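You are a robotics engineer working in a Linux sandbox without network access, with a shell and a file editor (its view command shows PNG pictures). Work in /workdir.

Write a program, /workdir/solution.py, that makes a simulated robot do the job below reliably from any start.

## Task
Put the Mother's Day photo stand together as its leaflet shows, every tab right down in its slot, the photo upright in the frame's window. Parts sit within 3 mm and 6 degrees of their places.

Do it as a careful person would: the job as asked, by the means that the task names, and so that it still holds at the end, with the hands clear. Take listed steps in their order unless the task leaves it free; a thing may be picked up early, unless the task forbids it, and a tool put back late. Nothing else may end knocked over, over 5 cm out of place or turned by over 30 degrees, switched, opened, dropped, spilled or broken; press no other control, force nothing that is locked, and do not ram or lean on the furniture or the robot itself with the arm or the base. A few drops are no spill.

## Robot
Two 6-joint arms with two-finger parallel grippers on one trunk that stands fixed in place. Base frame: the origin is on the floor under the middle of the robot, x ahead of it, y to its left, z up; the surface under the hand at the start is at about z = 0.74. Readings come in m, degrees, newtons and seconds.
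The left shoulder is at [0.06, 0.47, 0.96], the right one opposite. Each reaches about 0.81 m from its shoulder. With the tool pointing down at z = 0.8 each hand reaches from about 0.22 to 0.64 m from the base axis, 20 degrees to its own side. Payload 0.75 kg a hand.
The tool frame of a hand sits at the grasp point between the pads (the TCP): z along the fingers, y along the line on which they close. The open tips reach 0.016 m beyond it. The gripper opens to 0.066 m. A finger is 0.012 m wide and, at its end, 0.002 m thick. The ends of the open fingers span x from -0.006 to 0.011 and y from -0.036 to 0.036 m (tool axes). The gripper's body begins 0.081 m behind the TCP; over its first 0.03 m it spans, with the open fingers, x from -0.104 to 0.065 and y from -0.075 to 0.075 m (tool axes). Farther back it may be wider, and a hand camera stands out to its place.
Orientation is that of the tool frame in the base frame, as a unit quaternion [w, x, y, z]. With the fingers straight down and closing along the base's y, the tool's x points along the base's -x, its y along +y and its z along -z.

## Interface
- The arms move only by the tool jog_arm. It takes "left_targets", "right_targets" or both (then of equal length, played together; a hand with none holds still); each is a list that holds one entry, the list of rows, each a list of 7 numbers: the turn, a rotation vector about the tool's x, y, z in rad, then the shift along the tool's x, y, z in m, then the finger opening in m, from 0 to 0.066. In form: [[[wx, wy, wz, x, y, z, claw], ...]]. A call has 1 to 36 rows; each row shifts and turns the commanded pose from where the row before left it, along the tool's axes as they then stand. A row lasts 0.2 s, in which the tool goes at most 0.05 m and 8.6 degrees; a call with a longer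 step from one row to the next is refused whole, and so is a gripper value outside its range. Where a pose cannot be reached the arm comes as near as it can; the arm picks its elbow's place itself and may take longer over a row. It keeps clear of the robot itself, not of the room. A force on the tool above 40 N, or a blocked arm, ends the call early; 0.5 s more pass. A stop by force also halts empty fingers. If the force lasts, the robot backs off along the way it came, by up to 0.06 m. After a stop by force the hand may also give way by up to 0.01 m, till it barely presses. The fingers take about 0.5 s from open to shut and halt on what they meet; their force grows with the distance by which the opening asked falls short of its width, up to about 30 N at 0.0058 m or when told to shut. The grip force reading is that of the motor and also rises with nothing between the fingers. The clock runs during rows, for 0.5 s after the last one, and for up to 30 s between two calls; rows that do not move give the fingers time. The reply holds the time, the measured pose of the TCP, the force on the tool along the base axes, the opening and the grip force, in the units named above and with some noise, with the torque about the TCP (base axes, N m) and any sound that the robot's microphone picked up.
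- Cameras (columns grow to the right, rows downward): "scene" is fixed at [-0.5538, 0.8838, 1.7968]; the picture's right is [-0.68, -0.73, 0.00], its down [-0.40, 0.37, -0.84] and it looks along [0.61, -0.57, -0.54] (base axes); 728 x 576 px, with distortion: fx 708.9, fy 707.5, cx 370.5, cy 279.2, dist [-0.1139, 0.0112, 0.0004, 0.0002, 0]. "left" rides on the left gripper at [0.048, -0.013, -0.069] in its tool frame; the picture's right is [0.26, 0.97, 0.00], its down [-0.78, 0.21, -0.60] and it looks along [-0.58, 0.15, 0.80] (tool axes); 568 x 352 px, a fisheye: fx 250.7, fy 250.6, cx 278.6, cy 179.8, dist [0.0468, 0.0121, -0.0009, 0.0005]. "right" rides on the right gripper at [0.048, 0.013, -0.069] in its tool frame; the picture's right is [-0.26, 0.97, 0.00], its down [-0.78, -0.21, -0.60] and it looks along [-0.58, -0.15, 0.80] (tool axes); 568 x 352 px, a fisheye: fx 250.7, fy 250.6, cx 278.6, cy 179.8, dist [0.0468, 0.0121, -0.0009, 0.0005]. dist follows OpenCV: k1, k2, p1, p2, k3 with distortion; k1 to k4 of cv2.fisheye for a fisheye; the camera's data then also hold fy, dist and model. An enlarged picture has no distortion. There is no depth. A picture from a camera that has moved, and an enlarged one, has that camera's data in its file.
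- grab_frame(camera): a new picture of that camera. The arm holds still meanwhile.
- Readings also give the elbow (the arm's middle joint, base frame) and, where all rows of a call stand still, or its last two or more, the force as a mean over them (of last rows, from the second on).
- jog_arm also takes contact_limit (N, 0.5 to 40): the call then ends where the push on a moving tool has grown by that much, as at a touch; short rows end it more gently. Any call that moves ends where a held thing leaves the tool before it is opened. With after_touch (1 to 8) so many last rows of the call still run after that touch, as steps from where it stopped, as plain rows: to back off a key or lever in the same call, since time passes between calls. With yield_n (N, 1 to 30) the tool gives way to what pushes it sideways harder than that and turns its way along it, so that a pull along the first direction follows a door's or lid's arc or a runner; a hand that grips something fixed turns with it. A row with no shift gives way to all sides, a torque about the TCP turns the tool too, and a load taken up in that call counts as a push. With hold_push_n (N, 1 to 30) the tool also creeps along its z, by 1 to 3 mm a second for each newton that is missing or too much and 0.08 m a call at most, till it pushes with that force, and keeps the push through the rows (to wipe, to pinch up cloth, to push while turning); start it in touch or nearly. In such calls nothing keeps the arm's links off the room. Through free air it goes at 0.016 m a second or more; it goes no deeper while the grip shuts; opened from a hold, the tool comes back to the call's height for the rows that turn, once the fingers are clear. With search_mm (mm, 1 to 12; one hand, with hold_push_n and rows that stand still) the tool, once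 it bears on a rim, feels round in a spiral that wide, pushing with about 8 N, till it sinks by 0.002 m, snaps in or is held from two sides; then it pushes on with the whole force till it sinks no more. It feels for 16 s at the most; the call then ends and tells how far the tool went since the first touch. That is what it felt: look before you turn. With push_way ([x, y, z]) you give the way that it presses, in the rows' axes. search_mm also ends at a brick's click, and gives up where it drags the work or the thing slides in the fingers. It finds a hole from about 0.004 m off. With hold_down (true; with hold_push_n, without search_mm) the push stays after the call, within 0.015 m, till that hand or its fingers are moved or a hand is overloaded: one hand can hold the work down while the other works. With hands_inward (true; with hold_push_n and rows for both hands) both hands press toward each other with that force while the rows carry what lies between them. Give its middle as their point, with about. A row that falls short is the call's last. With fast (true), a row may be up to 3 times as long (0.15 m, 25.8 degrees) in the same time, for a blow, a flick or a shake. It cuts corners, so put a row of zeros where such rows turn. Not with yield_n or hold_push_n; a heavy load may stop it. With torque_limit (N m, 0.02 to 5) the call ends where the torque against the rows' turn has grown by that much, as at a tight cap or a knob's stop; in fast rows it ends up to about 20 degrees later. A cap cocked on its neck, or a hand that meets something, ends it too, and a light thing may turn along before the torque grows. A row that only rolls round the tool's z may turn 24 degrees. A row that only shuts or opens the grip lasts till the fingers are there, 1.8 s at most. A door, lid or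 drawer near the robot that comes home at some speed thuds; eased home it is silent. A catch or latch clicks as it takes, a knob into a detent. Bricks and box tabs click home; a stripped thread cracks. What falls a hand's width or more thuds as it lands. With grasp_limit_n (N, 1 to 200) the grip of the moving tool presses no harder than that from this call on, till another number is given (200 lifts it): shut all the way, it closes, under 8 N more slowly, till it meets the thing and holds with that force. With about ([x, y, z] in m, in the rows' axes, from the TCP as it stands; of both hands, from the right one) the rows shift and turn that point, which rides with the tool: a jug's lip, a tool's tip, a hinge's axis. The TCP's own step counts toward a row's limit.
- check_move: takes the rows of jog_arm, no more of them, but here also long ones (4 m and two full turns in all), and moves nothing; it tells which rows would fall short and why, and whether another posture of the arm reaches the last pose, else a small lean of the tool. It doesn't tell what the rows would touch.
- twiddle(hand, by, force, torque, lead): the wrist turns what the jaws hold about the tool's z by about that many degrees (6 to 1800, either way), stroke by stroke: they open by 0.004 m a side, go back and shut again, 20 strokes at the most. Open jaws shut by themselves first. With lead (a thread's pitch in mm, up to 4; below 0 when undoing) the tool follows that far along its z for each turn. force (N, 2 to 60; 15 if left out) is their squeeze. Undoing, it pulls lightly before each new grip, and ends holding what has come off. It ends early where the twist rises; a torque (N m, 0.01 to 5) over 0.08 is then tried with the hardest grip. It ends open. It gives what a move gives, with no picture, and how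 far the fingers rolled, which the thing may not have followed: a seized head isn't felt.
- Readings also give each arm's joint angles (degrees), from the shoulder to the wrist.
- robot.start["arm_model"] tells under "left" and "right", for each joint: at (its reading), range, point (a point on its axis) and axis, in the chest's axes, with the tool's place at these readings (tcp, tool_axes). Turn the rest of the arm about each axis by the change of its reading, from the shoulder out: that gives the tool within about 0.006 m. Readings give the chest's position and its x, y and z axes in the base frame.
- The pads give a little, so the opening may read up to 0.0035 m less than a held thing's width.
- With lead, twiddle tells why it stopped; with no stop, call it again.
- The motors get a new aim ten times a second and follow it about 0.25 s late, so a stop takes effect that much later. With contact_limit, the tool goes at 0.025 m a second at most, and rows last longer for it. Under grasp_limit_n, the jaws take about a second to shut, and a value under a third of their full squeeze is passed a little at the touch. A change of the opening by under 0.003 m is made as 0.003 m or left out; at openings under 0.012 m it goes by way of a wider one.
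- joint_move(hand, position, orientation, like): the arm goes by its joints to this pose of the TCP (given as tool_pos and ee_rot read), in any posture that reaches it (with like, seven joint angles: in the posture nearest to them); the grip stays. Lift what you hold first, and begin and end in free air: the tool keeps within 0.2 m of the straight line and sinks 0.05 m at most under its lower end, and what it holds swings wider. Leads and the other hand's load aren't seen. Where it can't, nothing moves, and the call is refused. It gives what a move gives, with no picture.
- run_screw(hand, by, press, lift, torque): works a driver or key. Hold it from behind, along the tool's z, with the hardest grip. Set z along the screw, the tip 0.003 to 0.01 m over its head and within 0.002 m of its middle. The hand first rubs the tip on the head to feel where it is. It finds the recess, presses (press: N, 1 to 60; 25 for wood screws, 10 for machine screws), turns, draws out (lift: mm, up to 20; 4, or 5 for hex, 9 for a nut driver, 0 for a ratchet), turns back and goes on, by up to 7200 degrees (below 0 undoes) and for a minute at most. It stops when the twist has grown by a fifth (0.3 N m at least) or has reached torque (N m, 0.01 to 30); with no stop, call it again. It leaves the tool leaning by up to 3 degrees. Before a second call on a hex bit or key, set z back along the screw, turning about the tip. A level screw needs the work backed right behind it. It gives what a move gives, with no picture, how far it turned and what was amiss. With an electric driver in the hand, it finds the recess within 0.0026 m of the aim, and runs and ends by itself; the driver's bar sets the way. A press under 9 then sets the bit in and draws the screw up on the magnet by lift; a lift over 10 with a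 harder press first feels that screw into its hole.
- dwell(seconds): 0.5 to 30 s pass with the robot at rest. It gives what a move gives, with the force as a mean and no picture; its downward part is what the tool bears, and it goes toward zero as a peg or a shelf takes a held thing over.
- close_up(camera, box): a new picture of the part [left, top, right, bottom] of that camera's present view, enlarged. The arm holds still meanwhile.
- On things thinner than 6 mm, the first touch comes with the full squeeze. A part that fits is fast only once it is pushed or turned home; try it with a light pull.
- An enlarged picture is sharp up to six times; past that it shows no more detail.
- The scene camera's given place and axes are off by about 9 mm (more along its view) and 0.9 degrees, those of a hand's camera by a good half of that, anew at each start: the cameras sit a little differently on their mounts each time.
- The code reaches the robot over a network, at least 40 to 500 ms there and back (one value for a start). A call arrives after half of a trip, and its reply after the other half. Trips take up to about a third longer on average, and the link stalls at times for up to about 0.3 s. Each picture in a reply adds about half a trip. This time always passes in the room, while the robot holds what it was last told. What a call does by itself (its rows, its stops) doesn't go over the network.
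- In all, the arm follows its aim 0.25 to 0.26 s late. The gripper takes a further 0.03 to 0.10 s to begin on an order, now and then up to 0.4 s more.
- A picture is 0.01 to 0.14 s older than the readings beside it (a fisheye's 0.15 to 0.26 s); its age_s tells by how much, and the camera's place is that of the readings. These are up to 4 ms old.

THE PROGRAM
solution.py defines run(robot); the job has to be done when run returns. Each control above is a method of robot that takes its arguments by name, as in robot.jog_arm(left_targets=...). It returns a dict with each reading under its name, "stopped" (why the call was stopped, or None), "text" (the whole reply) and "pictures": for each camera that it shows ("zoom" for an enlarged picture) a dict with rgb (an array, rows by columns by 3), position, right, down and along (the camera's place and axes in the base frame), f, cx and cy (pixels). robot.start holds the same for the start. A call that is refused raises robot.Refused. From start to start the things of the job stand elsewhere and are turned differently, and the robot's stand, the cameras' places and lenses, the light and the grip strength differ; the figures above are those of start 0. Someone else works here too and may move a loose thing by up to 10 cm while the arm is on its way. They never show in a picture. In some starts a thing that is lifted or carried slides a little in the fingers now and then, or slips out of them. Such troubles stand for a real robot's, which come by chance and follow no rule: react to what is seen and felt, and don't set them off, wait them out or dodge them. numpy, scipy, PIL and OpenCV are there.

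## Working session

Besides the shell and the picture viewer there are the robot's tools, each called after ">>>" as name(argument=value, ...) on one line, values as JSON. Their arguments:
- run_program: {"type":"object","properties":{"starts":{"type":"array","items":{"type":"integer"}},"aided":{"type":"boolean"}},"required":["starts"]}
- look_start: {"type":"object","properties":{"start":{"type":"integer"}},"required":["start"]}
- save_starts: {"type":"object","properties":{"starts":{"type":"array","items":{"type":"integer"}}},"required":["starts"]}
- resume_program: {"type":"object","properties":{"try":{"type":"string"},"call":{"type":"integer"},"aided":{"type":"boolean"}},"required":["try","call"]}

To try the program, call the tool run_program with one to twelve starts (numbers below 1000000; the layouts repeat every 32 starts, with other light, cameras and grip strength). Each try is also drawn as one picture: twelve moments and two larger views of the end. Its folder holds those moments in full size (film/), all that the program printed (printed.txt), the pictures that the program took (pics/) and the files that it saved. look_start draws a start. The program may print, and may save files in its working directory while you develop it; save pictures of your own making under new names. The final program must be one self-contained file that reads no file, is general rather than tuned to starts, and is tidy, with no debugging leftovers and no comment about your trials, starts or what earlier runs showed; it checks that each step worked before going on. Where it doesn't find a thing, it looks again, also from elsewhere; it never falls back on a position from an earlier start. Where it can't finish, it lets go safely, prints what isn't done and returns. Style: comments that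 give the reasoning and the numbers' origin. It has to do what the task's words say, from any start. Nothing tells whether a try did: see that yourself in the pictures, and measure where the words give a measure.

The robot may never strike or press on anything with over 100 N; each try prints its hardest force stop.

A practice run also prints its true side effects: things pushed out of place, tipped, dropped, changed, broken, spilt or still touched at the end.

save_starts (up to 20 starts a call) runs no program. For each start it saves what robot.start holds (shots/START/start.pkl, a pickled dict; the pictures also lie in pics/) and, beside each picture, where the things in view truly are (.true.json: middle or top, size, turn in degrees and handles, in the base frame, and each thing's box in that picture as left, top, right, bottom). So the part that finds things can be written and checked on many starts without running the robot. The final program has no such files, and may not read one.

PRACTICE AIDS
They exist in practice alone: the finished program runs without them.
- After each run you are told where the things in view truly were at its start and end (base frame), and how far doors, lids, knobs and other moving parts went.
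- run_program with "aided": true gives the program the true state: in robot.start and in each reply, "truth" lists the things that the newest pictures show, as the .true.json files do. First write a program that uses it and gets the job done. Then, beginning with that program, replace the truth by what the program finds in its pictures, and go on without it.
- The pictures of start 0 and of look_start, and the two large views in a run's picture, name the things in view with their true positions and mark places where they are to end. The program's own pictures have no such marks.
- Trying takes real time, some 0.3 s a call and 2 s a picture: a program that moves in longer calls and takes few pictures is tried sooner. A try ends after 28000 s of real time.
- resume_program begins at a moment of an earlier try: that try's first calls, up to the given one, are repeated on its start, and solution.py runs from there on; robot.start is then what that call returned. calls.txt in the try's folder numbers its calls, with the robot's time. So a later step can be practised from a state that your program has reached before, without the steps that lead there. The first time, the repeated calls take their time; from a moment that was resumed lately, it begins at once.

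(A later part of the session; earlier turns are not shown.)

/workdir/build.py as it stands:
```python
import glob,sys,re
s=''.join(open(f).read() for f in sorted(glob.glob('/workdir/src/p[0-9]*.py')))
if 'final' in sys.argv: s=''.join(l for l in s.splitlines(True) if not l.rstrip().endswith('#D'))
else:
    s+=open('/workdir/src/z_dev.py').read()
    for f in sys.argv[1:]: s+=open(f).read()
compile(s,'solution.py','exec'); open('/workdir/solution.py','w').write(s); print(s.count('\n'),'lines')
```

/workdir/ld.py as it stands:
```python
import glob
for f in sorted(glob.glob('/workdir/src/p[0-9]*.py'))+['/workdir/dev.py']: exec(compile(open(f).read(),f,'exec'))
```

```bash
cd /workdir && python3 build.py final && python3 scan.py; awk 'length>120' solution.py | wc -l; wc solution.py; ls; ls runs | tail -5
```

```text
2191 lines
unused def run 2179
0
  2191  14539 115077 solution.py
a.py
b.py
b1.py
b2.py
bak_src_032
bak_src_033
bak_src_036
bak_src_037
boot.py
build.py
c.py
cals.pkl
cr.py
dev.py
ed.py
final_037.py
fing.pkl
g.py
g2.py
g3.py
h1.py
h10.py
h11.py
h12.py
h13.py
h14.py
h2.py
h3.py
h4.py
h5.py
h6.py
h7.py
h8.py
h9.py
k.py
k1.py
k10.py
k11.py
k12.py
k13.py
k14.py
k15.py
k16.py
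k17.py
k18.py
k19.py
k2.py
k20.py
k21.py
k22.py
k23.py
k24.py
k25.py
k26.py
k27.py
k28.py
k29.py
k3.py
k30.py
k31.py
k4.py
k5.py
k6.py
k7.py
k8.py
k9.py
keep
kitp.py
ld.py
m1.py
m10.py
m11.py
m12.py
m13.py
m14.py
m15.py
m2.py
m3.py
m4.py
m5.py
m6.py
m7.py
m8.py
m9.py
mkseen.py
mock.py
n.sh
o1
o2
o3
o4
p.pkl
pics
pk.py
poses.pkl
poses2.pkl
poses3.pkl
q.py
replay.py
res.py
runs
scan.py
seen
sh.py
shots
solution.py
src
st.py
st2.py
st3.py
st4.py
start0
stitch.py
surv
sysid.pkl
t1.py
t2.py
t3.py
t4.py
t5.py
t6.py
t7.py
t8.py
t9.py
tools.py
v.py
view
037_start209
038_start208
039_start208
040_start208
041_start207
```

```bash
cd /workdir && sed -n 1,620p solution.py
```

```text
"""Puts the Mother's Day photo stand together, in the order of its leaflet.

The slots have a few tenths of a mm of play, while the arms' readings are some mm and degrees off. So the kit is
modelled as convex solids, and everything is measured by fitting their edges to the hand cameras' pictures:

1. The scene camera finds the board. Both hands look it over, which calibrates the arms and finds the loose parts.
2. For each part, a grip is planned that suits both where it is and where it goes, if need be with stops between.
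3. One hand carries the part while the other watches it and its slot. It is tried gently till it goes in.
4. Each part is measured once it is let go, and the whole stand is looked over at the end. After any trouble the
   hand backs out, and the part is sought and planned for anew.
"""
import contextlib
import functools
import itertools

import cv2
import numpy as np
from scipy.ndimage import grey_opening
from scipy.spatial import ConvexHull
from scipy.spatial.transform import Rotation

MM = 1e-3
DEG = np.pi / 180
X, Y, Z = np.eye(3)


class Trouble(Exception):
    """A step did not go as it should."""


# ---------------------------------------------------------------- poses

def pose(turn=None, at=(0, 0, 0)):
    """A 4x4 pose from a rotation matrix and a position."""
    out = np.eye(4)
    if turn is not None:
        out[:3, :3] = turn
    out[:3, 3] = at
    return out


def shift(by):
    return pose(None, by)


def rot(vector):
    """The rotation matrix of a rotation vector."""
    return cv2.Rodrigues(np.asarray(vector, float))[0]


def rotvec(turn):
    return Rotation.from_matrix(turn[:3, :3]).as_rotvec()


def motion(step):
    """The pose of a step: a rotation vector, then a shift."""
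    return pose(rot(step[:3]), step[3:])


def motions(steps):
    """The same for many steps."""
    out = np.tile(np.eye(4), (len(steps), 1, 1))
    out[:, :3, :3], out[:, :3, 3] = Rotation.from_rotvec(steps[:, :3]).as_matrix(), steps[:, 3:]
    return out


def step_of(frame):
    return np.r_[rotvec(frame), frame[:3, 3]]


def inv(frame):
    return pose(frame[:3, :3].T, -frame[:3, :3].T @ frame[:3, 3])


def apply(frame, points):
    return np.asarray(points) @ frame[:3, :3].T + frame[:3, 3]


def norm(vectors):
    return np.linalg.norm(vectors, axis=-1)


def unit(vectors):
    return vectors / (norm(vectors)[..., None] + 1e-12)


def spread(degrees, mm):
    """The covariance of a step with these standard deviations."""
    return np.diag(np.r_[np.ones(3) * degrees * DEG, np.ones(3) * mm * MM] ** 2)


def adjoint(frame):
    """Takes a small step given in the frame's axes to the axes that the frame is given in."""
    turn = frame[:3, :3]
    return np.block([[turn, np.zeros((3, 3))], [np.cross(frame[:3, 3], turn.T).T, turn]])


# ---------------------------------------------------------------- shapes

# What the surfaces look like under white light (red, green, blue), read off close-ups.
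COLOURS = {
    'unknown': (128, 128, 128), 'mat': (153, 165, 169), 'table': (200, 164, 111), 'wood': (159, 131, 91),
    'mint': (190, 220, 194), 'flutes': (66, 57, 40), 'card': (98, 77, 51), 'teal': (23, 43, 45),
    'red': (135, 52, 50), 'pink': (149, 89, 103), 'navy': (34, 31, 40), 'gold': (116, 87, 34),
    'straw': (169, 149, 105), 'soil': (91, 73, 60), 'box': (116, 113, 106), 'paper': (200, 195, 181),
    'green': (52, 78, 42)}
PAINT = {name: index for index, name in enumerate(COLOURS)}


class Solid:
    """The convex hull of some points, given in mm. Without a colour it is a hole."""

    def __init__(self, points, colour=None):
        self.points = np.asarray(points, float) * MM
        self.paint = PAINT[colour] if colour else -1
        hull = ConvexHull(self.points)
        self.triangles, self.normals, self.volume = self.points[hull.simplices], hull.equations[:, :3], hull.volume
        self.planes = hull.equations[np.unique(hull.equations.round(5), axis=0, return_index=True)[1]]
        self.edges = []
        for face, neighbours in enumerate(hull.neighbors):
            for corner, other in enumerate(neighbours):
                normals = hull.equations[[face, other], :3]
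                if other > face and normals[0] @ normals[1] < 0.9999:
                    self.edges.append(np.r_[self.points[np.delete(hull.simplices[face], corner)], normals])


def block(xs, ys, zs, colour=None):
    return Solid(list(itertools.product(xs, ys, zs)), colour)


def span(middle, size):
    return middle - size / 2, middle + size / 2


def plate(thickness, outline, colour=None):
    """A convex outline of (y, z) points, drawn out along x."""
    return Solid([(x, y, z) for x in span(0, thickness) for y, z in outline], colour)


def mirrored(half):
    return [(side * y, z) for y, z in half for side in (1, -1)]


def circle(radius, sides):
    """A polygon that runs as far outside the circle as inside it."""
    angles = (np.arange(sides) + 0.5) * 2 * np.pi / sides
    return np.c_[np.cos(angles), np.sin(angles)] * radius * 3 / (1 + 2 * np.cos(np.pi / sides))


def lathe(profile, colour=None, sides=16, x=0, y=0):
    """A convex profile of (radius, z) points, turned about z."""
    return Solid([(x + u, y + v, z) for radius, z in profile for u, v in circle(radius, sides)], colour)


class Shape:
    """A union of solids less some holes. `marks` are points along all edges, `pitch` mm apart, and `margin`
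    is how many mm other things should keep off the shape."""

    def __init__(self, *parts, pitch=1.5, margin=0):
        self.pitch, self.margin = pitch * MM, margin * MM
        self.solids = [part for part in parts if part.paint >= 0]
        parts = self.solids + [part for part in parts if part.paint < 0]
        self.planes = np.vstack([part.planes for part in parts])
        self.first = np.cumsum([0] + [len(part.planes) for part in parts])
        self.paints = np.array([solid.paint for solid in self.solids])
        self.corners = np.vstack([solid.points for solid in self.solids])
        self.low, self.high = self.corners.min(0), self.corners.max(0)
        marks = []
        for start, end, *normals in (edge for part in parts for edge in part.edges):
            count = int(np.ceil(norm(end - start) / self.pitch))
            marks += [(start + (end - start) * (i + 0.5) / count, unit(end - start), *normals)
                      for i in range(count)]
        self.marks = np.array(marks)

    def cast(self, origin, rays):
        """Distance, paint and surface normal where each ray first meets the shape."""
        slope = rays @ self.planes[:, :3].T + 1e-12
        meet = -(self.planes[:, :3] @ origin + self.planes[:, 3]) / slope
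        enter = np.maximum.reduceat(np.where(slope < 0, meet, -9), self.first[:-1], axis=1)
        leave = np.minimum.reduceat(np.where(slope > 0, meet, 9), self.first[:-1], axis=1)
        count = len(self.solids)
        depth = enter[:, :count]
        for hole in range(count, enter.shape[1]):
            inside = (enter[:, [hole]] - 1e-6 < depth) & (depth < leave[:, [hole]])
            depth = np.where(inside, leave[:, [hole]], depth)
        depth = np.where((depth > 0) & (depth < leave[:, :count] - 1e-6), depth, 9)
        nearest = depth.min(1)
        face = np.abs(meet - nearest[:, None]).argmin(1)
        facing = -np.sign(slope[np.arange(len(rays)), face])
        return nearest, self.paints[depth.argmin(1)], self.planes[face, :3] * facing[:, None]

    def distance(self, points):
        """A lower bound of each point's distance from the solids."""
        count = len(self.solids)
        planes = self.planes[:self.first[count]]
        return np.maximum.reduceat(points @ planes[:, :3].T + planes[:, 3], self.first[:count], axis=1).min(1)

    def skin(self):
        """Points spread evenly over the surface, two pitches apart, with their normals and paints."""
        points, normals, paints = [], [], []
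        for solid in self.solids:
            first, sides = solid.triangles[:, 0], solid.triangles[:, 1:] - solid.triangles[:, :1]
            area = np.cumsum(norm(np.cross(sides[:, 0], sides[:, 1]))) / 2 / (2 * self.pitch) ** 2
            face = np.searchsorted(area, np.arange(0.5, area[-1]))
            share = np.outer(np.arange(len(face)) + 0.5, (0.7549, 0.5698)) % 1  # fills a square evenly
            share = np.where(share.sum(1, keepdims=True) > 1, 1 - share, share)
            points.append(first[face] + (share[..., None] * sides[face]).sum(1))
            normals.append(solid.normals[face])
            paints += [solid.paint] * len(face)
        points, normals = np.vstack(points), np.vstack(normals)
        outer = self.distance(points + normals * 1e-5) > 0
        return points[outer], normals[outer], np.array(paints)[outer]

    def dots(self):
        """The points by which the shape's distance from others is judged."""
        points = np.r_[self.corners, self.marks[:, 0], self.skin[0]]
        return points[np.unique(points // (2 * self.pitch), axis=0, return_index=True)[1]]


class Body:
    """A shape at a pose in the board's frame."""

    def __init__(self, name, shape, at):
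        self.name, self.shape = name, shape
        self.put(at)

    def put(self, at):
        self.pose, corners = at, apply(at, self.shape.corners)
        self.low, self.high = corners.min(0) - self.shape.margin, corners.max(0) + self.shape.margin


def clearance(movers, obstacles, most=0.015):
    """The least gap between two sets of bodies beyond their margins, or `most` if it is wider than that."""
    lows, highs = (np.array([getattr(body, end) for body in obstacles]) for end in ('low', 'high'))
    for mover in movers:
        for index in np.flatnonzero(np.maximum(lows - mover.high, mover.low - highs).max(1) < most):
            shape = obstacles[index].shape
            margin = mover.shape.margin + shape.margin
            dots = apply(inv(obstacles[index].pose) @ mover.pose, mover.shape.dots)
            outside = np.maximum(shape.low - dots, dots - shape.high).clip(0)
            outside = np.sqrt(outside ** 2 @ np.ones(3))
            near = outside <= max(most + margin, 0)
            if near.any():
                gaps = np.maximum(shape.distance(dots[near]), np.where(outside > 0, outside, -9)[near])
                most = min(most, gaps.min() - margin)
    return most


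def cast(bodies, origin, rays):
    """Distance (9 for none), paint, normal and body index of what each ray meets."""
    depth, paint = np.full(len(rays), 9.0), np.zeros(len(rays), int)
    normal, owner = np.zeros((len(rays), 3)), np.full(len(rays), -1)
    for index, body in enumerate(bodies):
        start, local = apply(inv(body.pose), origin), rays @ body.pose[:3, :3] + 1e-12
        low, high = (body.shape.low - start) / local, (body.shape.high - start) / local
        enter = np.maximum(np.minimum(low, high).max(1), 0)
        near = np.flatnonzero((enter < np.maximum(low, high).min(1)) & (enter < depth))
        if len(near):
            far, paints, normals = body.shape.cast(start, local[near])
            front = far < depth[near]
            hit = near[front]
            depth[hit], paint[hit], owner[hit] = far[front], paints[front], index
            normal[hit] = normals[front] @ body.pose[:3, :3].T
    return depth, paint, normal, owner



# ---------------------------------------------------------------- the kit
# All sizes are the kit's own, in mm, measured in close-ups. The board's frame has its origin on the floor
# under the middle of the slotted base, x toward the leaflet and z up.

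TABLE_TOP, MAT_TOP, RACK_TOP = 740, 749, 763
TAB, POCKET = 13, 6.5  # the depth of the slots, and of the pocket for the planter

# Middle and size, along x and y.
SLOTS = {
    'strut': (34, 55, 22.45, 7.2), 'frame': (8, 55, 10.95, 60.45), 'dress': (22, -60, 7.15, 26.45),
    'left': (-35, 93, 6.45, 16.45), 'middle': (-35, 56, 6.45, 16.45), 'right': (-35, 19, 6.45, 16.45),
    'planter': (-31, -87, 24.45, 54.45)}
RACKS = [(-5, -265, 30, 200), (70, -335, 60, 34), (85, -235, 34, 80), (85, 265, 34, 150), (0, 265, 30, 110),
         (-85, 265, 30, 120)]


def slab(x, y, depth, width, zs, colour=None):
    return block(span(x, depth), span(y, width), zs, colour)


def spot(x, y, z):
    return shift(np.array([x, y, z]) * MM)


BOARD = [Body(name, shape, np.eye(4)) for name, shape in [
    ('mat', Shape(slab(-40, 0, 340, 760, (MAT_TOP - 0.02, MAT_TOP), 'mat'),
                  slab(-40, 0, 340, 760, (TABLE_TOP, MAT_TOP - 0.02), 'card'), pitch=5)),
    ('rack', Shape(slab(-90, -265, 26, 160, (MAT_TOP, 767), 'wood'), pitch=2.5)),
    *[('rack', Shape(slab(*plan, (MAT_TOP, RACK_TOP), 'wood'), pitch=2.5)) for plan in RACKS]]]
MAT = BOARD[0]
TRIMMED_MAT = Body('mat', Shape(slab(-40, 0, 335, 755, (TABLE_TOP, MAT_TOP), 'mat'), pitch=500), np.eye(4))
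ROOM = [Body('table', Shape(block((-250, 590), (-640, 610), (710, TABLE_TOP), 'table'), pitch=500), np.eye(4)),
        Body('wall', Shape(block((-900, 590), (-740, -640), (0, 2000), 'unknown'), pitch=500, margin=10),
             np.eye(4))]

# An A3 sheet that leans on its stand; the origin is the middle of its lower edge.
LEAFLET = Shape(Solid([(x, y, z) for y in (-210, 210) for x, z in ((0, 0), (135, 265), (137, 265), (2, 0))], 'paper'),
                Solid([(x, y, z) for y in (-205, 205) for x, z in ((3, 0), (137, 260), (193, 0))], 'unknown'),
                pitch=8, margin=6)


def tab(thickness, width, height, colour):
    """A tab with its end at z = 0. Its corners are cut off by 1.5 mm, but nothing leads it in across its thickness."""
    return plate(thickness, mirrored([(width / 2 - 1.5, 0), (width / 2, 1.5), (width / 2, height)]), colour)


def cutout(thickness, colour, *outlines, shoulder=TAB):
    """Flat convex pieces, with z counted from the shoulder above the tab."""
    return [plate(thickness, [(y, z + shoulder) for y, z in outline], colour) for outline in outlines]


def both_sides(outline):
    return [[(side * y, z) for y, z in outline] for side in (1, -1)]


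class Grip:
    """The tool's pose in a part's frame, the part's width there, the opening to ask for, and how much worse than
    the best grip it is. A `light` one asks for no less than that width."""

    def __init__(self, tool, width, shut, cost):
        self.tool, self.width, self.shut, self.cost, self.light = tool, width, shut, cost, shut >= width


def grips(point, line, width, past, cost=0.0, shut=0.0):
    """The grips that close on a point along a line, the tips `past` mm beyond it, from all sides round that line."""
    found = []
    for angle, side in itertools.product(np.arange(-180, 180, 7.5), (1, -1)):
        along = rot(line * angle * DEG) @ unit(line * line[2] - Z)
        turn = np.c_[np.cross(side * line, along), side * line, along]
        tool = pose(turn, (np.array(point) + along * past) * MM) @ shift(-FINGERTIP)
        found.append(Grip(tool, width * MM, shut * MM, cost + (angle / 100) ** 2))
< truncated lines 341-348 >
...s on a table, if not on
    either face, as a turn in degrees and the origin's height."""

    def __init__(self, solids, holds=(), carry=TAB, turns=1, aside=0, rests=()):
        self.shape, self.carry, self.aside = Shape(*solids), carry * MM, aside * MM
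        self.rise = self.carry + 0.025  # how far it goes straight up or down at its places
        self.turns = np.array([pose(rot(Z * 2 * np.pi * i / turns)) for i in range(turns)])
        self.round = turns > 2
        flat = Y if self.shape.high[0] < self.shape.high[1] else X
        rests = rests or [(flat * angle, self.shape.high[:2].min() / MM) for angle in (90, -90)]
        self.rests = [pose(rot(turn * DEG), Z * height * MM) for turn, height in rests]
        self.middle = (self.shape.low + self.shape.high) / 2
        paint = max(self.shape.solids, key=lambda solid: solid.volume).paint
        self.heart = self.shape.skin[0][self.shape.skin[2] == paint].mean(0)  # the middle of its main colour
        self.grips = sum(holds, [])[::min(turns, 2)]  # half a turn of the part does for half a turn of the hand


def rose(stem, colour, rest):
    """It is taken by the bloom, since on the thin stem the fingers would come with their full squeeze. The petals
    stand out to 20.3 mm and give by 2 mm a newton, so an opening of 19 mm holds some 30 times its weight."""
    holds = [grips((0, 0, stem + 11), Y, 18, past, cost, 19) for past, cost in ((4, 0), (2, 2))]
    kind = Kind([lathe([(1.1, 0), (2, 2), (2, stem)], 'green'),
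                 lathe([(2, stem), (9.1, stem + 4.3)], 'green'),
                 lathe([(8.2, stem + 4.3), (9.4, stem + 16), (3.5, stem + 18)], colour)],
                holds, carry=14, turns=24, rests=[rest])
    # The petals' rim is too wavy to go by, and the crease at the stem's top too faint.
    heights = kind.shape.marks[:, 0, 2] / MM - stem
    kind.shape.marks = kind.shape.marks[(heights < 15.5) & (np.abs(heights) > 0.01)]
    return kind


FINGERTIP = np.array([2.5, 0, 16]) * MM  # the middle of the fingers' ends, in the tool's frame

BASE = Kind(
    [slab(0, 0, 110, 250, (19.98, 20), 'mint'), slab(0, 0, 110, 250, (0, 19.98), 'flutes'),
     *[slab(*plan, (20 - (POCKET if name == 'planter' else TAB), 20)) for name, plan in SLOTS.items()]])
BASE_RIM = Kind(  # the strip in front of the planter's pocket
    [slab(-49.1, -87, 11.8, 54, (20 - POCKET, 20), 'mint')], [grips((-49.1, -87, 18), X, 11.8, 1)], carry=0)
STRUT = Kind(
    [Solid([(x, y, z) for y in span(0, 6.7) for x, z in outline], 'card') for outline in (
        mirrored([(9.5, 0), (11, 1.5), (11, TAB)]), [(-20, TAB), (18, TAB), (18, 19), (-12, 98), (-20, 98)])],
    [grips((-5, 0, 48), Y, 6.7, 5), grips((-12, 0, 75), Y, 6.7, 5, 0.4), grips((-15, 0, 89), Y, 6.7, 4, 0.7)])
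FRAME = Kind(
    [tab(10.5, 60, TAB, 'teal'), slab(0, 0, 10.5, 113, (TAB, TAB + 150), 'teal'),
     slab(-2.75, 0, 9, 68.5, (TAB + 23, TAB + 127)), slab(0, 0, 3.5, 80.7, (TAB + 14, TAB + 150))],
    [grips((0, y, TAB + 138), X, 10.5, 6, abs(y) / 30) for y in (0, -25, 25)], aside=10)
PHOTO = Kind(
    [tab(2.4, 80, 122, 'paper'), slab(-1.2, 0, 0.04, 73.2, (5, 117), 'unknown')],
    [grips((0, y, 108), X, 2.4, 6, abs(y) / 30) for y in (0, -25, 25)], carry=92)
CREST = Kind(
    [tab(3.05, 80, 11, 'card'), slab(0, 0, 10.5, 90, (11, 18), 'teal'),
     *cutout(6, 'red', *both_sides([(0, 7), (4.5, 7), *(circle(12, 24) + (11, 30))]), shoulder=11)],
    [grips((0, 0, 35), X, 6, 6), *[grips((0, y, 42), X, 6, 5, 0.6) for y in (15, -15)]], carry=11)
DRESS = Kind(
    [tab(6.7, 26, TAB, 'navy'), lathe([(3, TAB + 158), (3, TAB + 166), (1.8, TAB + 168)], 'wood', 12),
     *cutout(6.7, 'navy', *map(mirrored, (
         [(23, 0), (23, 5), (6.5, 12)], [(6.5, 12), (6.5, 44)],
         [(33.4, 44), (33.3, 57), (31.3, 72), (27, 85), (20.5, 97.5), (12.7, 109)],
         [(12.7, 109), (13.2, 116)], [(13.2, 116), (16.7, 129), (17.7, 136)],
         [(17.7, 136), (22.2, 143), (15, 147.5), (7.3, 150)], [(7.3, 150), (7.3, 158)]))),
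     *[slab(-4.8, 0, 3, width, span(TAB + z, 3.6), 'unknown') for width, z in ((60, 49), (24, 109))]],  # pearls
    [grips((0, 0, TAB + 75), X, 6.7, 6), grips((0, 0, TAB + 130), X, 6.7, 6, 0.6)])
HAT = Kind(
    [lathe([(21.5, 0), (21.5, 1.1), (11, 2.2)], 'straw', 32), lathe([(11, 2.2), (11, 6.2)], 'pink'),
     lathe([(10.6, 6.2), (10.2, 13), (7.8, 15.8)], 'straw')],
    [grips((0, 0, 11), Y, 21, 3.5, shut=16)], carry=10, turns=24, rests=[(0 * Y, 0)])  # about 13 N
LETTER_M = Kind(
    [tab(6, 16, TAB, 'gold'),
     *cutout(6, 'gold', mirrored([(16, 0), (16, 4)]), *both_sides([(9, 4), (16, 4), (16, 32), (9, 32)]),
             *both_sides([(0, 8.5), (9, 21), (9, 32), (8, 32), (0, 19.5)]))],
    [grips((0, 0, TAB + 20), Y, 32, 5), grips((0, 0, TAB + 27), Y, 32, 4, 0.3), grips((0, 0, TAB + 16), X, 6, 4, 0.2),
     grips((0, 0, TAB + 20), Y, 32, -1, 10)])  # with the very tips, should it have fallen flat
LETTER_O = Kind(  # its rim has 24 flats; gripped across their corners, it would roll
    [tab(6, 16, TAB, 'gold'), *cutout(6, 'gold', mirrored([(16, 0), (16, 4)]), circle(15.25, 32) + (0, 17)),
     *cutout(7, None, circle(1, 24) * (7.5, 8.5) + (0, 17))],
    [*[grips((0, 0, TAB + 17), rot(X * lean * DEG) @ Y, 30.5, 5) for lean in (-22.5, -7.5, 7.5, 22.5)],
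     *[grips((0, 0, TAB + 17), rot(X * lean * DEG) @ Y, 30.5, -1, 10) for lean in (-7.5, 7.5)],
     grips((0, 0, TAB + 29), X, 6, 5, 0.2)])
PLANTER = Kind(
    [slab(0, 0, 22.9, 52.9, (0, 1.5), 'box'), slab(0, 0, 24, 54, (1.5, 18), 'box'),
     slab(0, 0, 24, 54, (18, 23), 'pink'), slab(0, 0, 24, 54, (23, 27.98), 'box'),
     slab(0, 0, 24, 54, (27.98, 28), 'soil'), *[lathe([(2.3, 8), (2.3, 28)], None, 12, 0, y) for y in (-17, 0, 17)]],
    [grips((0, 0, 21), X, 24, 5, shut=19), grips((0, 0, 20), Y, 54, 5, 0.3, shut=49.5)],  # about 20 N
    carry=POCKET, turns=2, rests=[(0 * Y, 0), (90 * Y, 12)])
SHORT_ROSE, TALL_ROSE = rose(34, 'pink', (86 * Y, 6.5)), rose(56, 'red', (83 * Y, 1.5))
# The roses again, with places for fingers that stay open on both sides of the stem.
BY_THE_STEM = {kind: Kind(kind.shape.solids, [grips((0, 0, z), Y, 4, 2.5) for z in places], carry=0, turns=24)
               for kind, places in ((SHORT_ROSE, (24, 10)), (TALL_ROSE, (46, 30)))}


class Socket:
    """A place for a part: its pose in the host's frame when it is about to go in, and how far down it then goes."""

    def __init__(self, host, at, depth=0):
        self.host, self.at, self.depth = host, at, depth * MM

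    def pose(self, sunk=0.0):
        return self.host.pose @ shift(-Z * min(sunk, self.depth)) @ self.at

    @property
    def seat(self):
        return self.pose(self.depth)


class Part(Body):
    """A part of the kit. `home` is the socket that it belongs in, `visited` are all that it may be in, and `socket`
    is the one that it has been seen in. Unless it is `known`, its pose means nothing."""

    def __init__(self, name, kind, home, start=None):
        super().__init__(name, kind.shape, start.seat if start else np.eye(4))
        self.kind, self.home, self.socket, self.known = kind, home, start, bool(start)
        self.visited, self.doubted, self.tries = [start] if start else [], False, 0

    @property
    def middle(self):
        return apply(self.pose, self.kind.middle)

    def settle(self):
        """Notes which socket the part is in, by the task's own measure less a little for that of the cameras."""
        offs = [(socket, inv(socket.seat) @ self.pose) for socket in self.visited if socket.depth]
        self.socket = next((socket for socket, off in offs
                            if norm(off[:3, 3]) < 2.5 * MM and off[2, 2] > np.cos(5.5 * DEG)), None)
        # A socket leads a part more exactly than a poor view shows it. Only the strut's spare slot is too long.
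        if self.socket and self.kind is not STRUT:
            self.put(self.socket.seat)


def slot(base, name, yaw=0):
    return Socket(base, spot(*SLOTS[name][:2], 20) @ pose(rot(Z * yaw * DEG)), POCKET if name == 'planter' else TAB)


def rack(x, y, depth=TAB):
    return Socket(MAT, spot(x, y, RACK_TOP), depth)


def kit():
    """The parts in the leaflet's order. Those that come in a rack stand there as they will in the stand."""
    base = Part('base', BASE, None, Socket(MAT, spot(0, 0, MAT_TOP)))
    frame = Part('frame', FRAME, slot(base, 'frame'), rack(85, 265))
    dress = Part('dress form', DRESS, slot(base, 'dress'), rack(85, -235))
    planter = Part('planter', PLANTER, slot(base, 'planter'))
    return [base,
            Part('strut', STRUT, slot(base, 'strut'), rack(70, -335)),
            frame,
            Part('photo', PHOTO, Socket(frame, spot(0, 0, TAB + 150), 136), rack(0, 265, 14)),
            Part('heart crest', CREST, Socket(frame, spot(0, 0, TAB + 150), 11), rack(-85, 265, 11)),
            dress,
            Part('hat', HAT, Socket(dress, spot(0, 0, TAB + 168), 10)),
            # The O goes first: there is no room for fingers round it between the two Ms.
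            Part('letter O', LETTER_O, slot(base, 'middle'), rack(-5, -330)),
            Part('left letter M', LETTER_M, slot(base, 'left'), rack(-5, -265)),
            Part('right letter M', LETTER_M, slot(base, 'right'), rack(-5, -200)),
            planter,
            Part('first short rose', SHORT_ROSE, Socket(planter, spot(0, 17, 28), 20)),
            Part('second short rose', SHORT_ROSE, Socket(planter, spot(0, -17, 28), 20)),
            Part('tall rose', TALL_ROSE, Socket(planter, spot(0, 0, 28), 20))]

# ---------------------------------------------------------------- vision

def tone(rgb, floor=10):
    """Brightness and two hue ratios as logarithms, so that exposure and colour cast only add to them. The floor
    keeps the grain of dark pixels from swinging them."""
    red, green, blue = np.moveaxis(np.log(np.asarray(rgb, np.float32) + floor), -1, 0)
    return np.stack([(red + green + blue) / 3, red - green, blue - green], -1)


TONES = tone(list(COLOURS.values()))


def mismatch(tones, paint):
    """How unlike the paint the tones are, as a sum of squared deviations. Shade changes brightness much
    and hue little."""
    slack = 0.045 + 0.13 * np.abs(TONES[paint]) + 0.04 * (TONES[paint][..., :1] < 4.3)
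    slack[..., 0] = 0.6
    return (((tones - TONES[paint]) / slack) ** 2).sum(-1)


class Picture:
    """An image with its lens."""

    def __init__(self, data):
        self.rgb = np.asarray(data['rgb'], np.float32)
        self.focal = np.array([data['f'], data.get('fy', data['f'])])
        self.centre = np.array([data['cx'], data['cy']])
        self.size = np.array(self.rgb.shape[1::-1])
        self.model = data.get('model')
        self.tint = np.zeros(3, np.float32)
        # The lens as a table from the angle off the axis to the radius in the image.
        self.angles = np.linspace(0, 1.5 if self.model != 'radial' else 0.9, 3000)
        self.radii = self.angles if self.model == 'fisheye' else np.tan(self.angles)
        if self.model:
            terms = data['dist'][:4 if self.model == 'fisheye' else 2]
            self.radii = self.radii * np.polyval([*terms[::-1], 1], self.radii ** 2)

    def project(self, points):
        off = norm(points[..., :2]) + 1e-12
        radius = np.interp(np.arctan2(off, points[..., 2]), self.angles, self.radii, right=50)
        return points[..., :2] * (radius / off)[..., None] * self.focal + self.centre

    def rays(self, pixels):
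        flat = (pixels - self.centre) / self.focal
        angle = np.interp(norm(flat), self.radii, self.angles)[..., None]
        return np.concatenate([unit(flat) * np.sin(angle), np.cos(angle)], -1)

    def shows(self, pixels, border=3):
        inside = ((pixels > border) & (pixels < self.size - 1 - border)).all(-1)
        if self.model == 'fisheye':  # black outside a circle of about 280 px
            inside &= norm(pixels - self.centre) < 278 - border
        return inside

    def box_round(self, points):
        """The square for a close-up of the points, or None if they don't show. A sixth of the width is the
        smallest that still adds detail."""
        pixels = self.project(points)
        pixels = pixels[self.shows(pixels)]
        if not len(pixels):
            return None
        half = np.clip(np.ptp(pixels, axis=0).max() / 2 + 8, self.size[0] / 12, 110)
        middle = ((pixels.min(0) + pixels.max(0)) / 2).clip(half, self.size - half)
        return [int(value) for value in (*(middle - half), *(middle + half))]

    def sample(self, pixels):
        return cv2.remap(self.rgb, pixels.astype(np.float32), None, cv2.INTER_CUBIC,
                         borderMode=cv2.BORDER_REPLICATE).clip(0, 255)

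    def grid(self, step):
        return np.stack(np.meshgrid(*[np.arange(step // 2, n, step) for n in self.size]), -1).astype(float)


class View:
    """Pictures from one camera pose, and the robot's own parts as they stood then."""

    def __init__(self, pictures, at, robot_parts=()):
        self.pictures, self.pose, self.robot_parts = pictures, at, list(robot_parts)

    def moved(self, by):
        return View(self.pictures, by @ self.pose,
                    [Body(body.name, body.shape, by @ body.pose) for body in self.robot_parts])

    def cast(self, picture, pixels, bodies):
        return cast(list(bodies) + self.robot_parts, self.pose[:3, 3],
                    picture.rays(pixels.reshape(-1, 2)) @ self.pose[:3, :3].T)

    def balance(self, bodies):
        """Takes each picture's exposure and colour cast from the large, known surfaces."""
        for picture in self.pictures:
            pixels = picture.grid(16)
            paint = self.cast(picture, pixels, bodies)[1]
            known = np.isin(paint, [PAINT['mat'], PAINT['table']]) & picture.shows(pixels).ravel()
            if known.sum() > 30:
                picture.tint = np.median((tone(picture.sample(pixels)).reshape(-1, 3) - TONES[paint])[known], 0)
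            else:
                picture.tint = self.pictures[0].tint


class Edges:
    """The edge points of some bodies that a picture should show, and how well the picture matches each of
    them at every offset across its edge."""

    def __init__(self, view, picture, targets, others, reach, spacing):
        self.view, self.picture, self.reach = view, picture, reach
        self.points, self.along, self.owner = self.outline(targets)
        self.keep(picture.shows(self.pixels()), 'points', 'along', 'owner')
        self.start = self.pixels()
        ahead = picture.project(apply(inv(view.pose), self.points + self.along * 1e-4))
        self.across = unit(ahead - self.start)[:, ::-1] * (1, -1)
        self.paints = np.zeros((len(self.points), 2), int)
        self.score = np.zeros((len(self.points), 2 * reach + 1))
        self.offset = self.score.copy()
        if len(self.points):
            self.thin_out(spacing)
            self.keep_visible(list(targets) + [body for body in others if body not in targets])
        if len(self.points):
```

```bash
cd /workdir && cat mock.py | head -60; ls shots | tr '\n' ' '
```

```text
"""python3 mock.py STARTS : the job's logic with perfect motion and sight. V=1 prints notes; J=mm jitters loose parts"""
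exec(open('ld.py').read())
import sys,traceback
NOTES=[]; W={}
def note(*a):
    NOTES.append(f"[{W['n']}] "+' '.join(f'{x:.2f}' if isinstance(x,float) else str(x) for x in a))
    if os.environ.get('V') and not a[0].startswith((' ','pick','shut','views','seen','near')): print(NOTES[-1],flush=True)
def checkpoint(job): pass
def follow(s,path,scatter):
    W['n']+=1+len(path)//36; s.joints=np.array(path[-1]); s.reply={'text':'','stopped':None}
    assert np.isfinite(path).all()
    arm=W['job'].arms[s.side=='right']; h=W['held'].get(s.side)
    if h:
        W['true'][h[0]]=arm.tool@h[1]
        if W.get('fault'): W['fault'](s,arm,h)
Drive.follow=follow
def set_fingers(s,opening,rows=4):
    W['n']+=1; s.opening=s.width=min(opening,.066); s.squeeze=0; s.reply={'text':'','stopped':None}; c=W.get('carry'); arm=W['job'].arms[s.side=='right']
    if c and opening==c.leg.grip.shut:
        s.width=c.leg.grip.width-MM; s.squeeze=10; W['held'][s.side]=(c.part.name,inv(arm.tool)@W['true'][c.part.name])
    elif W['held'].pop(s.side,None) and c.part.name!='base': W['true'][c.part.name]=c.socket.seat@c.turn
Drive.set_fingers=set_fingers
Drive.pinch=set_fingers
_ho=Carry.holding
Carry.holding=lambda s:(s.arm.side in W['held']) if s.leg.grip.light else _ho(s)
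def stands_in(s,part,socket,views):
    T=W['true'][part.name]; part.put(socket.seat)
    if norm(T[:2,3]-socket.seat[:2,3])<.003 and T[2,2]>.99: part.put(T); return True
Bench.stands_in=stands_in
_ci=Carry.__init__
def ci(s,*a): _ci(s,*a); W['carry']=s
Carry.__init__=ci
def find_room(s):
    s.place_robot(shift(W['O'])); s.room+=leaflets(W['start']); W['job']=s
    for a in s.arms: a.true.cover=a.true.cover*1e-4
    W['rng']=np.random.default_rng(W['start'])
    if W['start']>=32:
        C=pickle.load(open('cals.pkl','rb'))
        for a,(o,sh) in zip(s.arms,C[W['rng'].integers(len(C))]): a.true.take(np.r_[o,np.zeros(6),sh]*1.2)
Bench.find_room=find_room
def look(s,arm,points=None): W['n']+=1+(points is not None); return View([],arm.true.camera(arm.joints),[])
Bench.look=look
Bench.find_camera=lambda *a:True
def measure(s,part,views,doubt,frame=None):
    T=W['true'][part.name]
    if norm(T[:3,3]-part.pose[:3,3])>.01: return False
    s.move(part,T@inv(part.pose)); return True
Bench.measure=measure
def find(s,parts,views,least=None,heights=0):
    for p in parts:
        if not p.known: p.put(W['true'][p.name]); p.known=True
Bench.find=find
def fw(s,p): s.look_round(apply(p.pose,np.array([(-1.3,y,14) for y in range(-4,22,2)])*MM),1); return True
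Bench.fills_window=fw
_sd=Slide.release
def sd(s):
    _sd(s); note('TROUBLE','slide '+s.part.name,(s.part.pose[:2,3]/MM).round())
    for p in (s.part,*s.bench.load_of(s.part)): W['true'][p.name]=p.pose
_put=Carry.put
def put(s):
0 1 10 11 12 13 14 15 16 17 18 19 2 20 21 22 23 24 25 26 27 28 29 3 30 31 4 5 6 7 8 9 
```

```bash
cd /workdir && export OMP_NUM_THREADS=1 && cat ld.py | head -20; (python3 mock.py 210 211 212 213 214 > o1 2>&1 &) ; python3 mock.py 215 216 217 218 219 > o2 2>&1; sleep 20; cat o1 o2 | cut -c1-220
```

```text
import glob
for f in sorted(glob.glob('/workdir/src/p[0-9]*.py'))+['/workdir/dev.py']: exec(compile(open(f).read(),f,'exec'))
210 616 40s ok 
211 641 40s ok {'the right arm does not reach there': 1}
212 637 40s ok {'the right arm does not reach there': 1}
213 668 39s ok {'the right arm does not reach there': 1}
214 586 35s ok 
215 650 73s ok 
216 587 37s ok 
217 595 36s ok 
218 589 35s ok 
219 653 72s ok 
```

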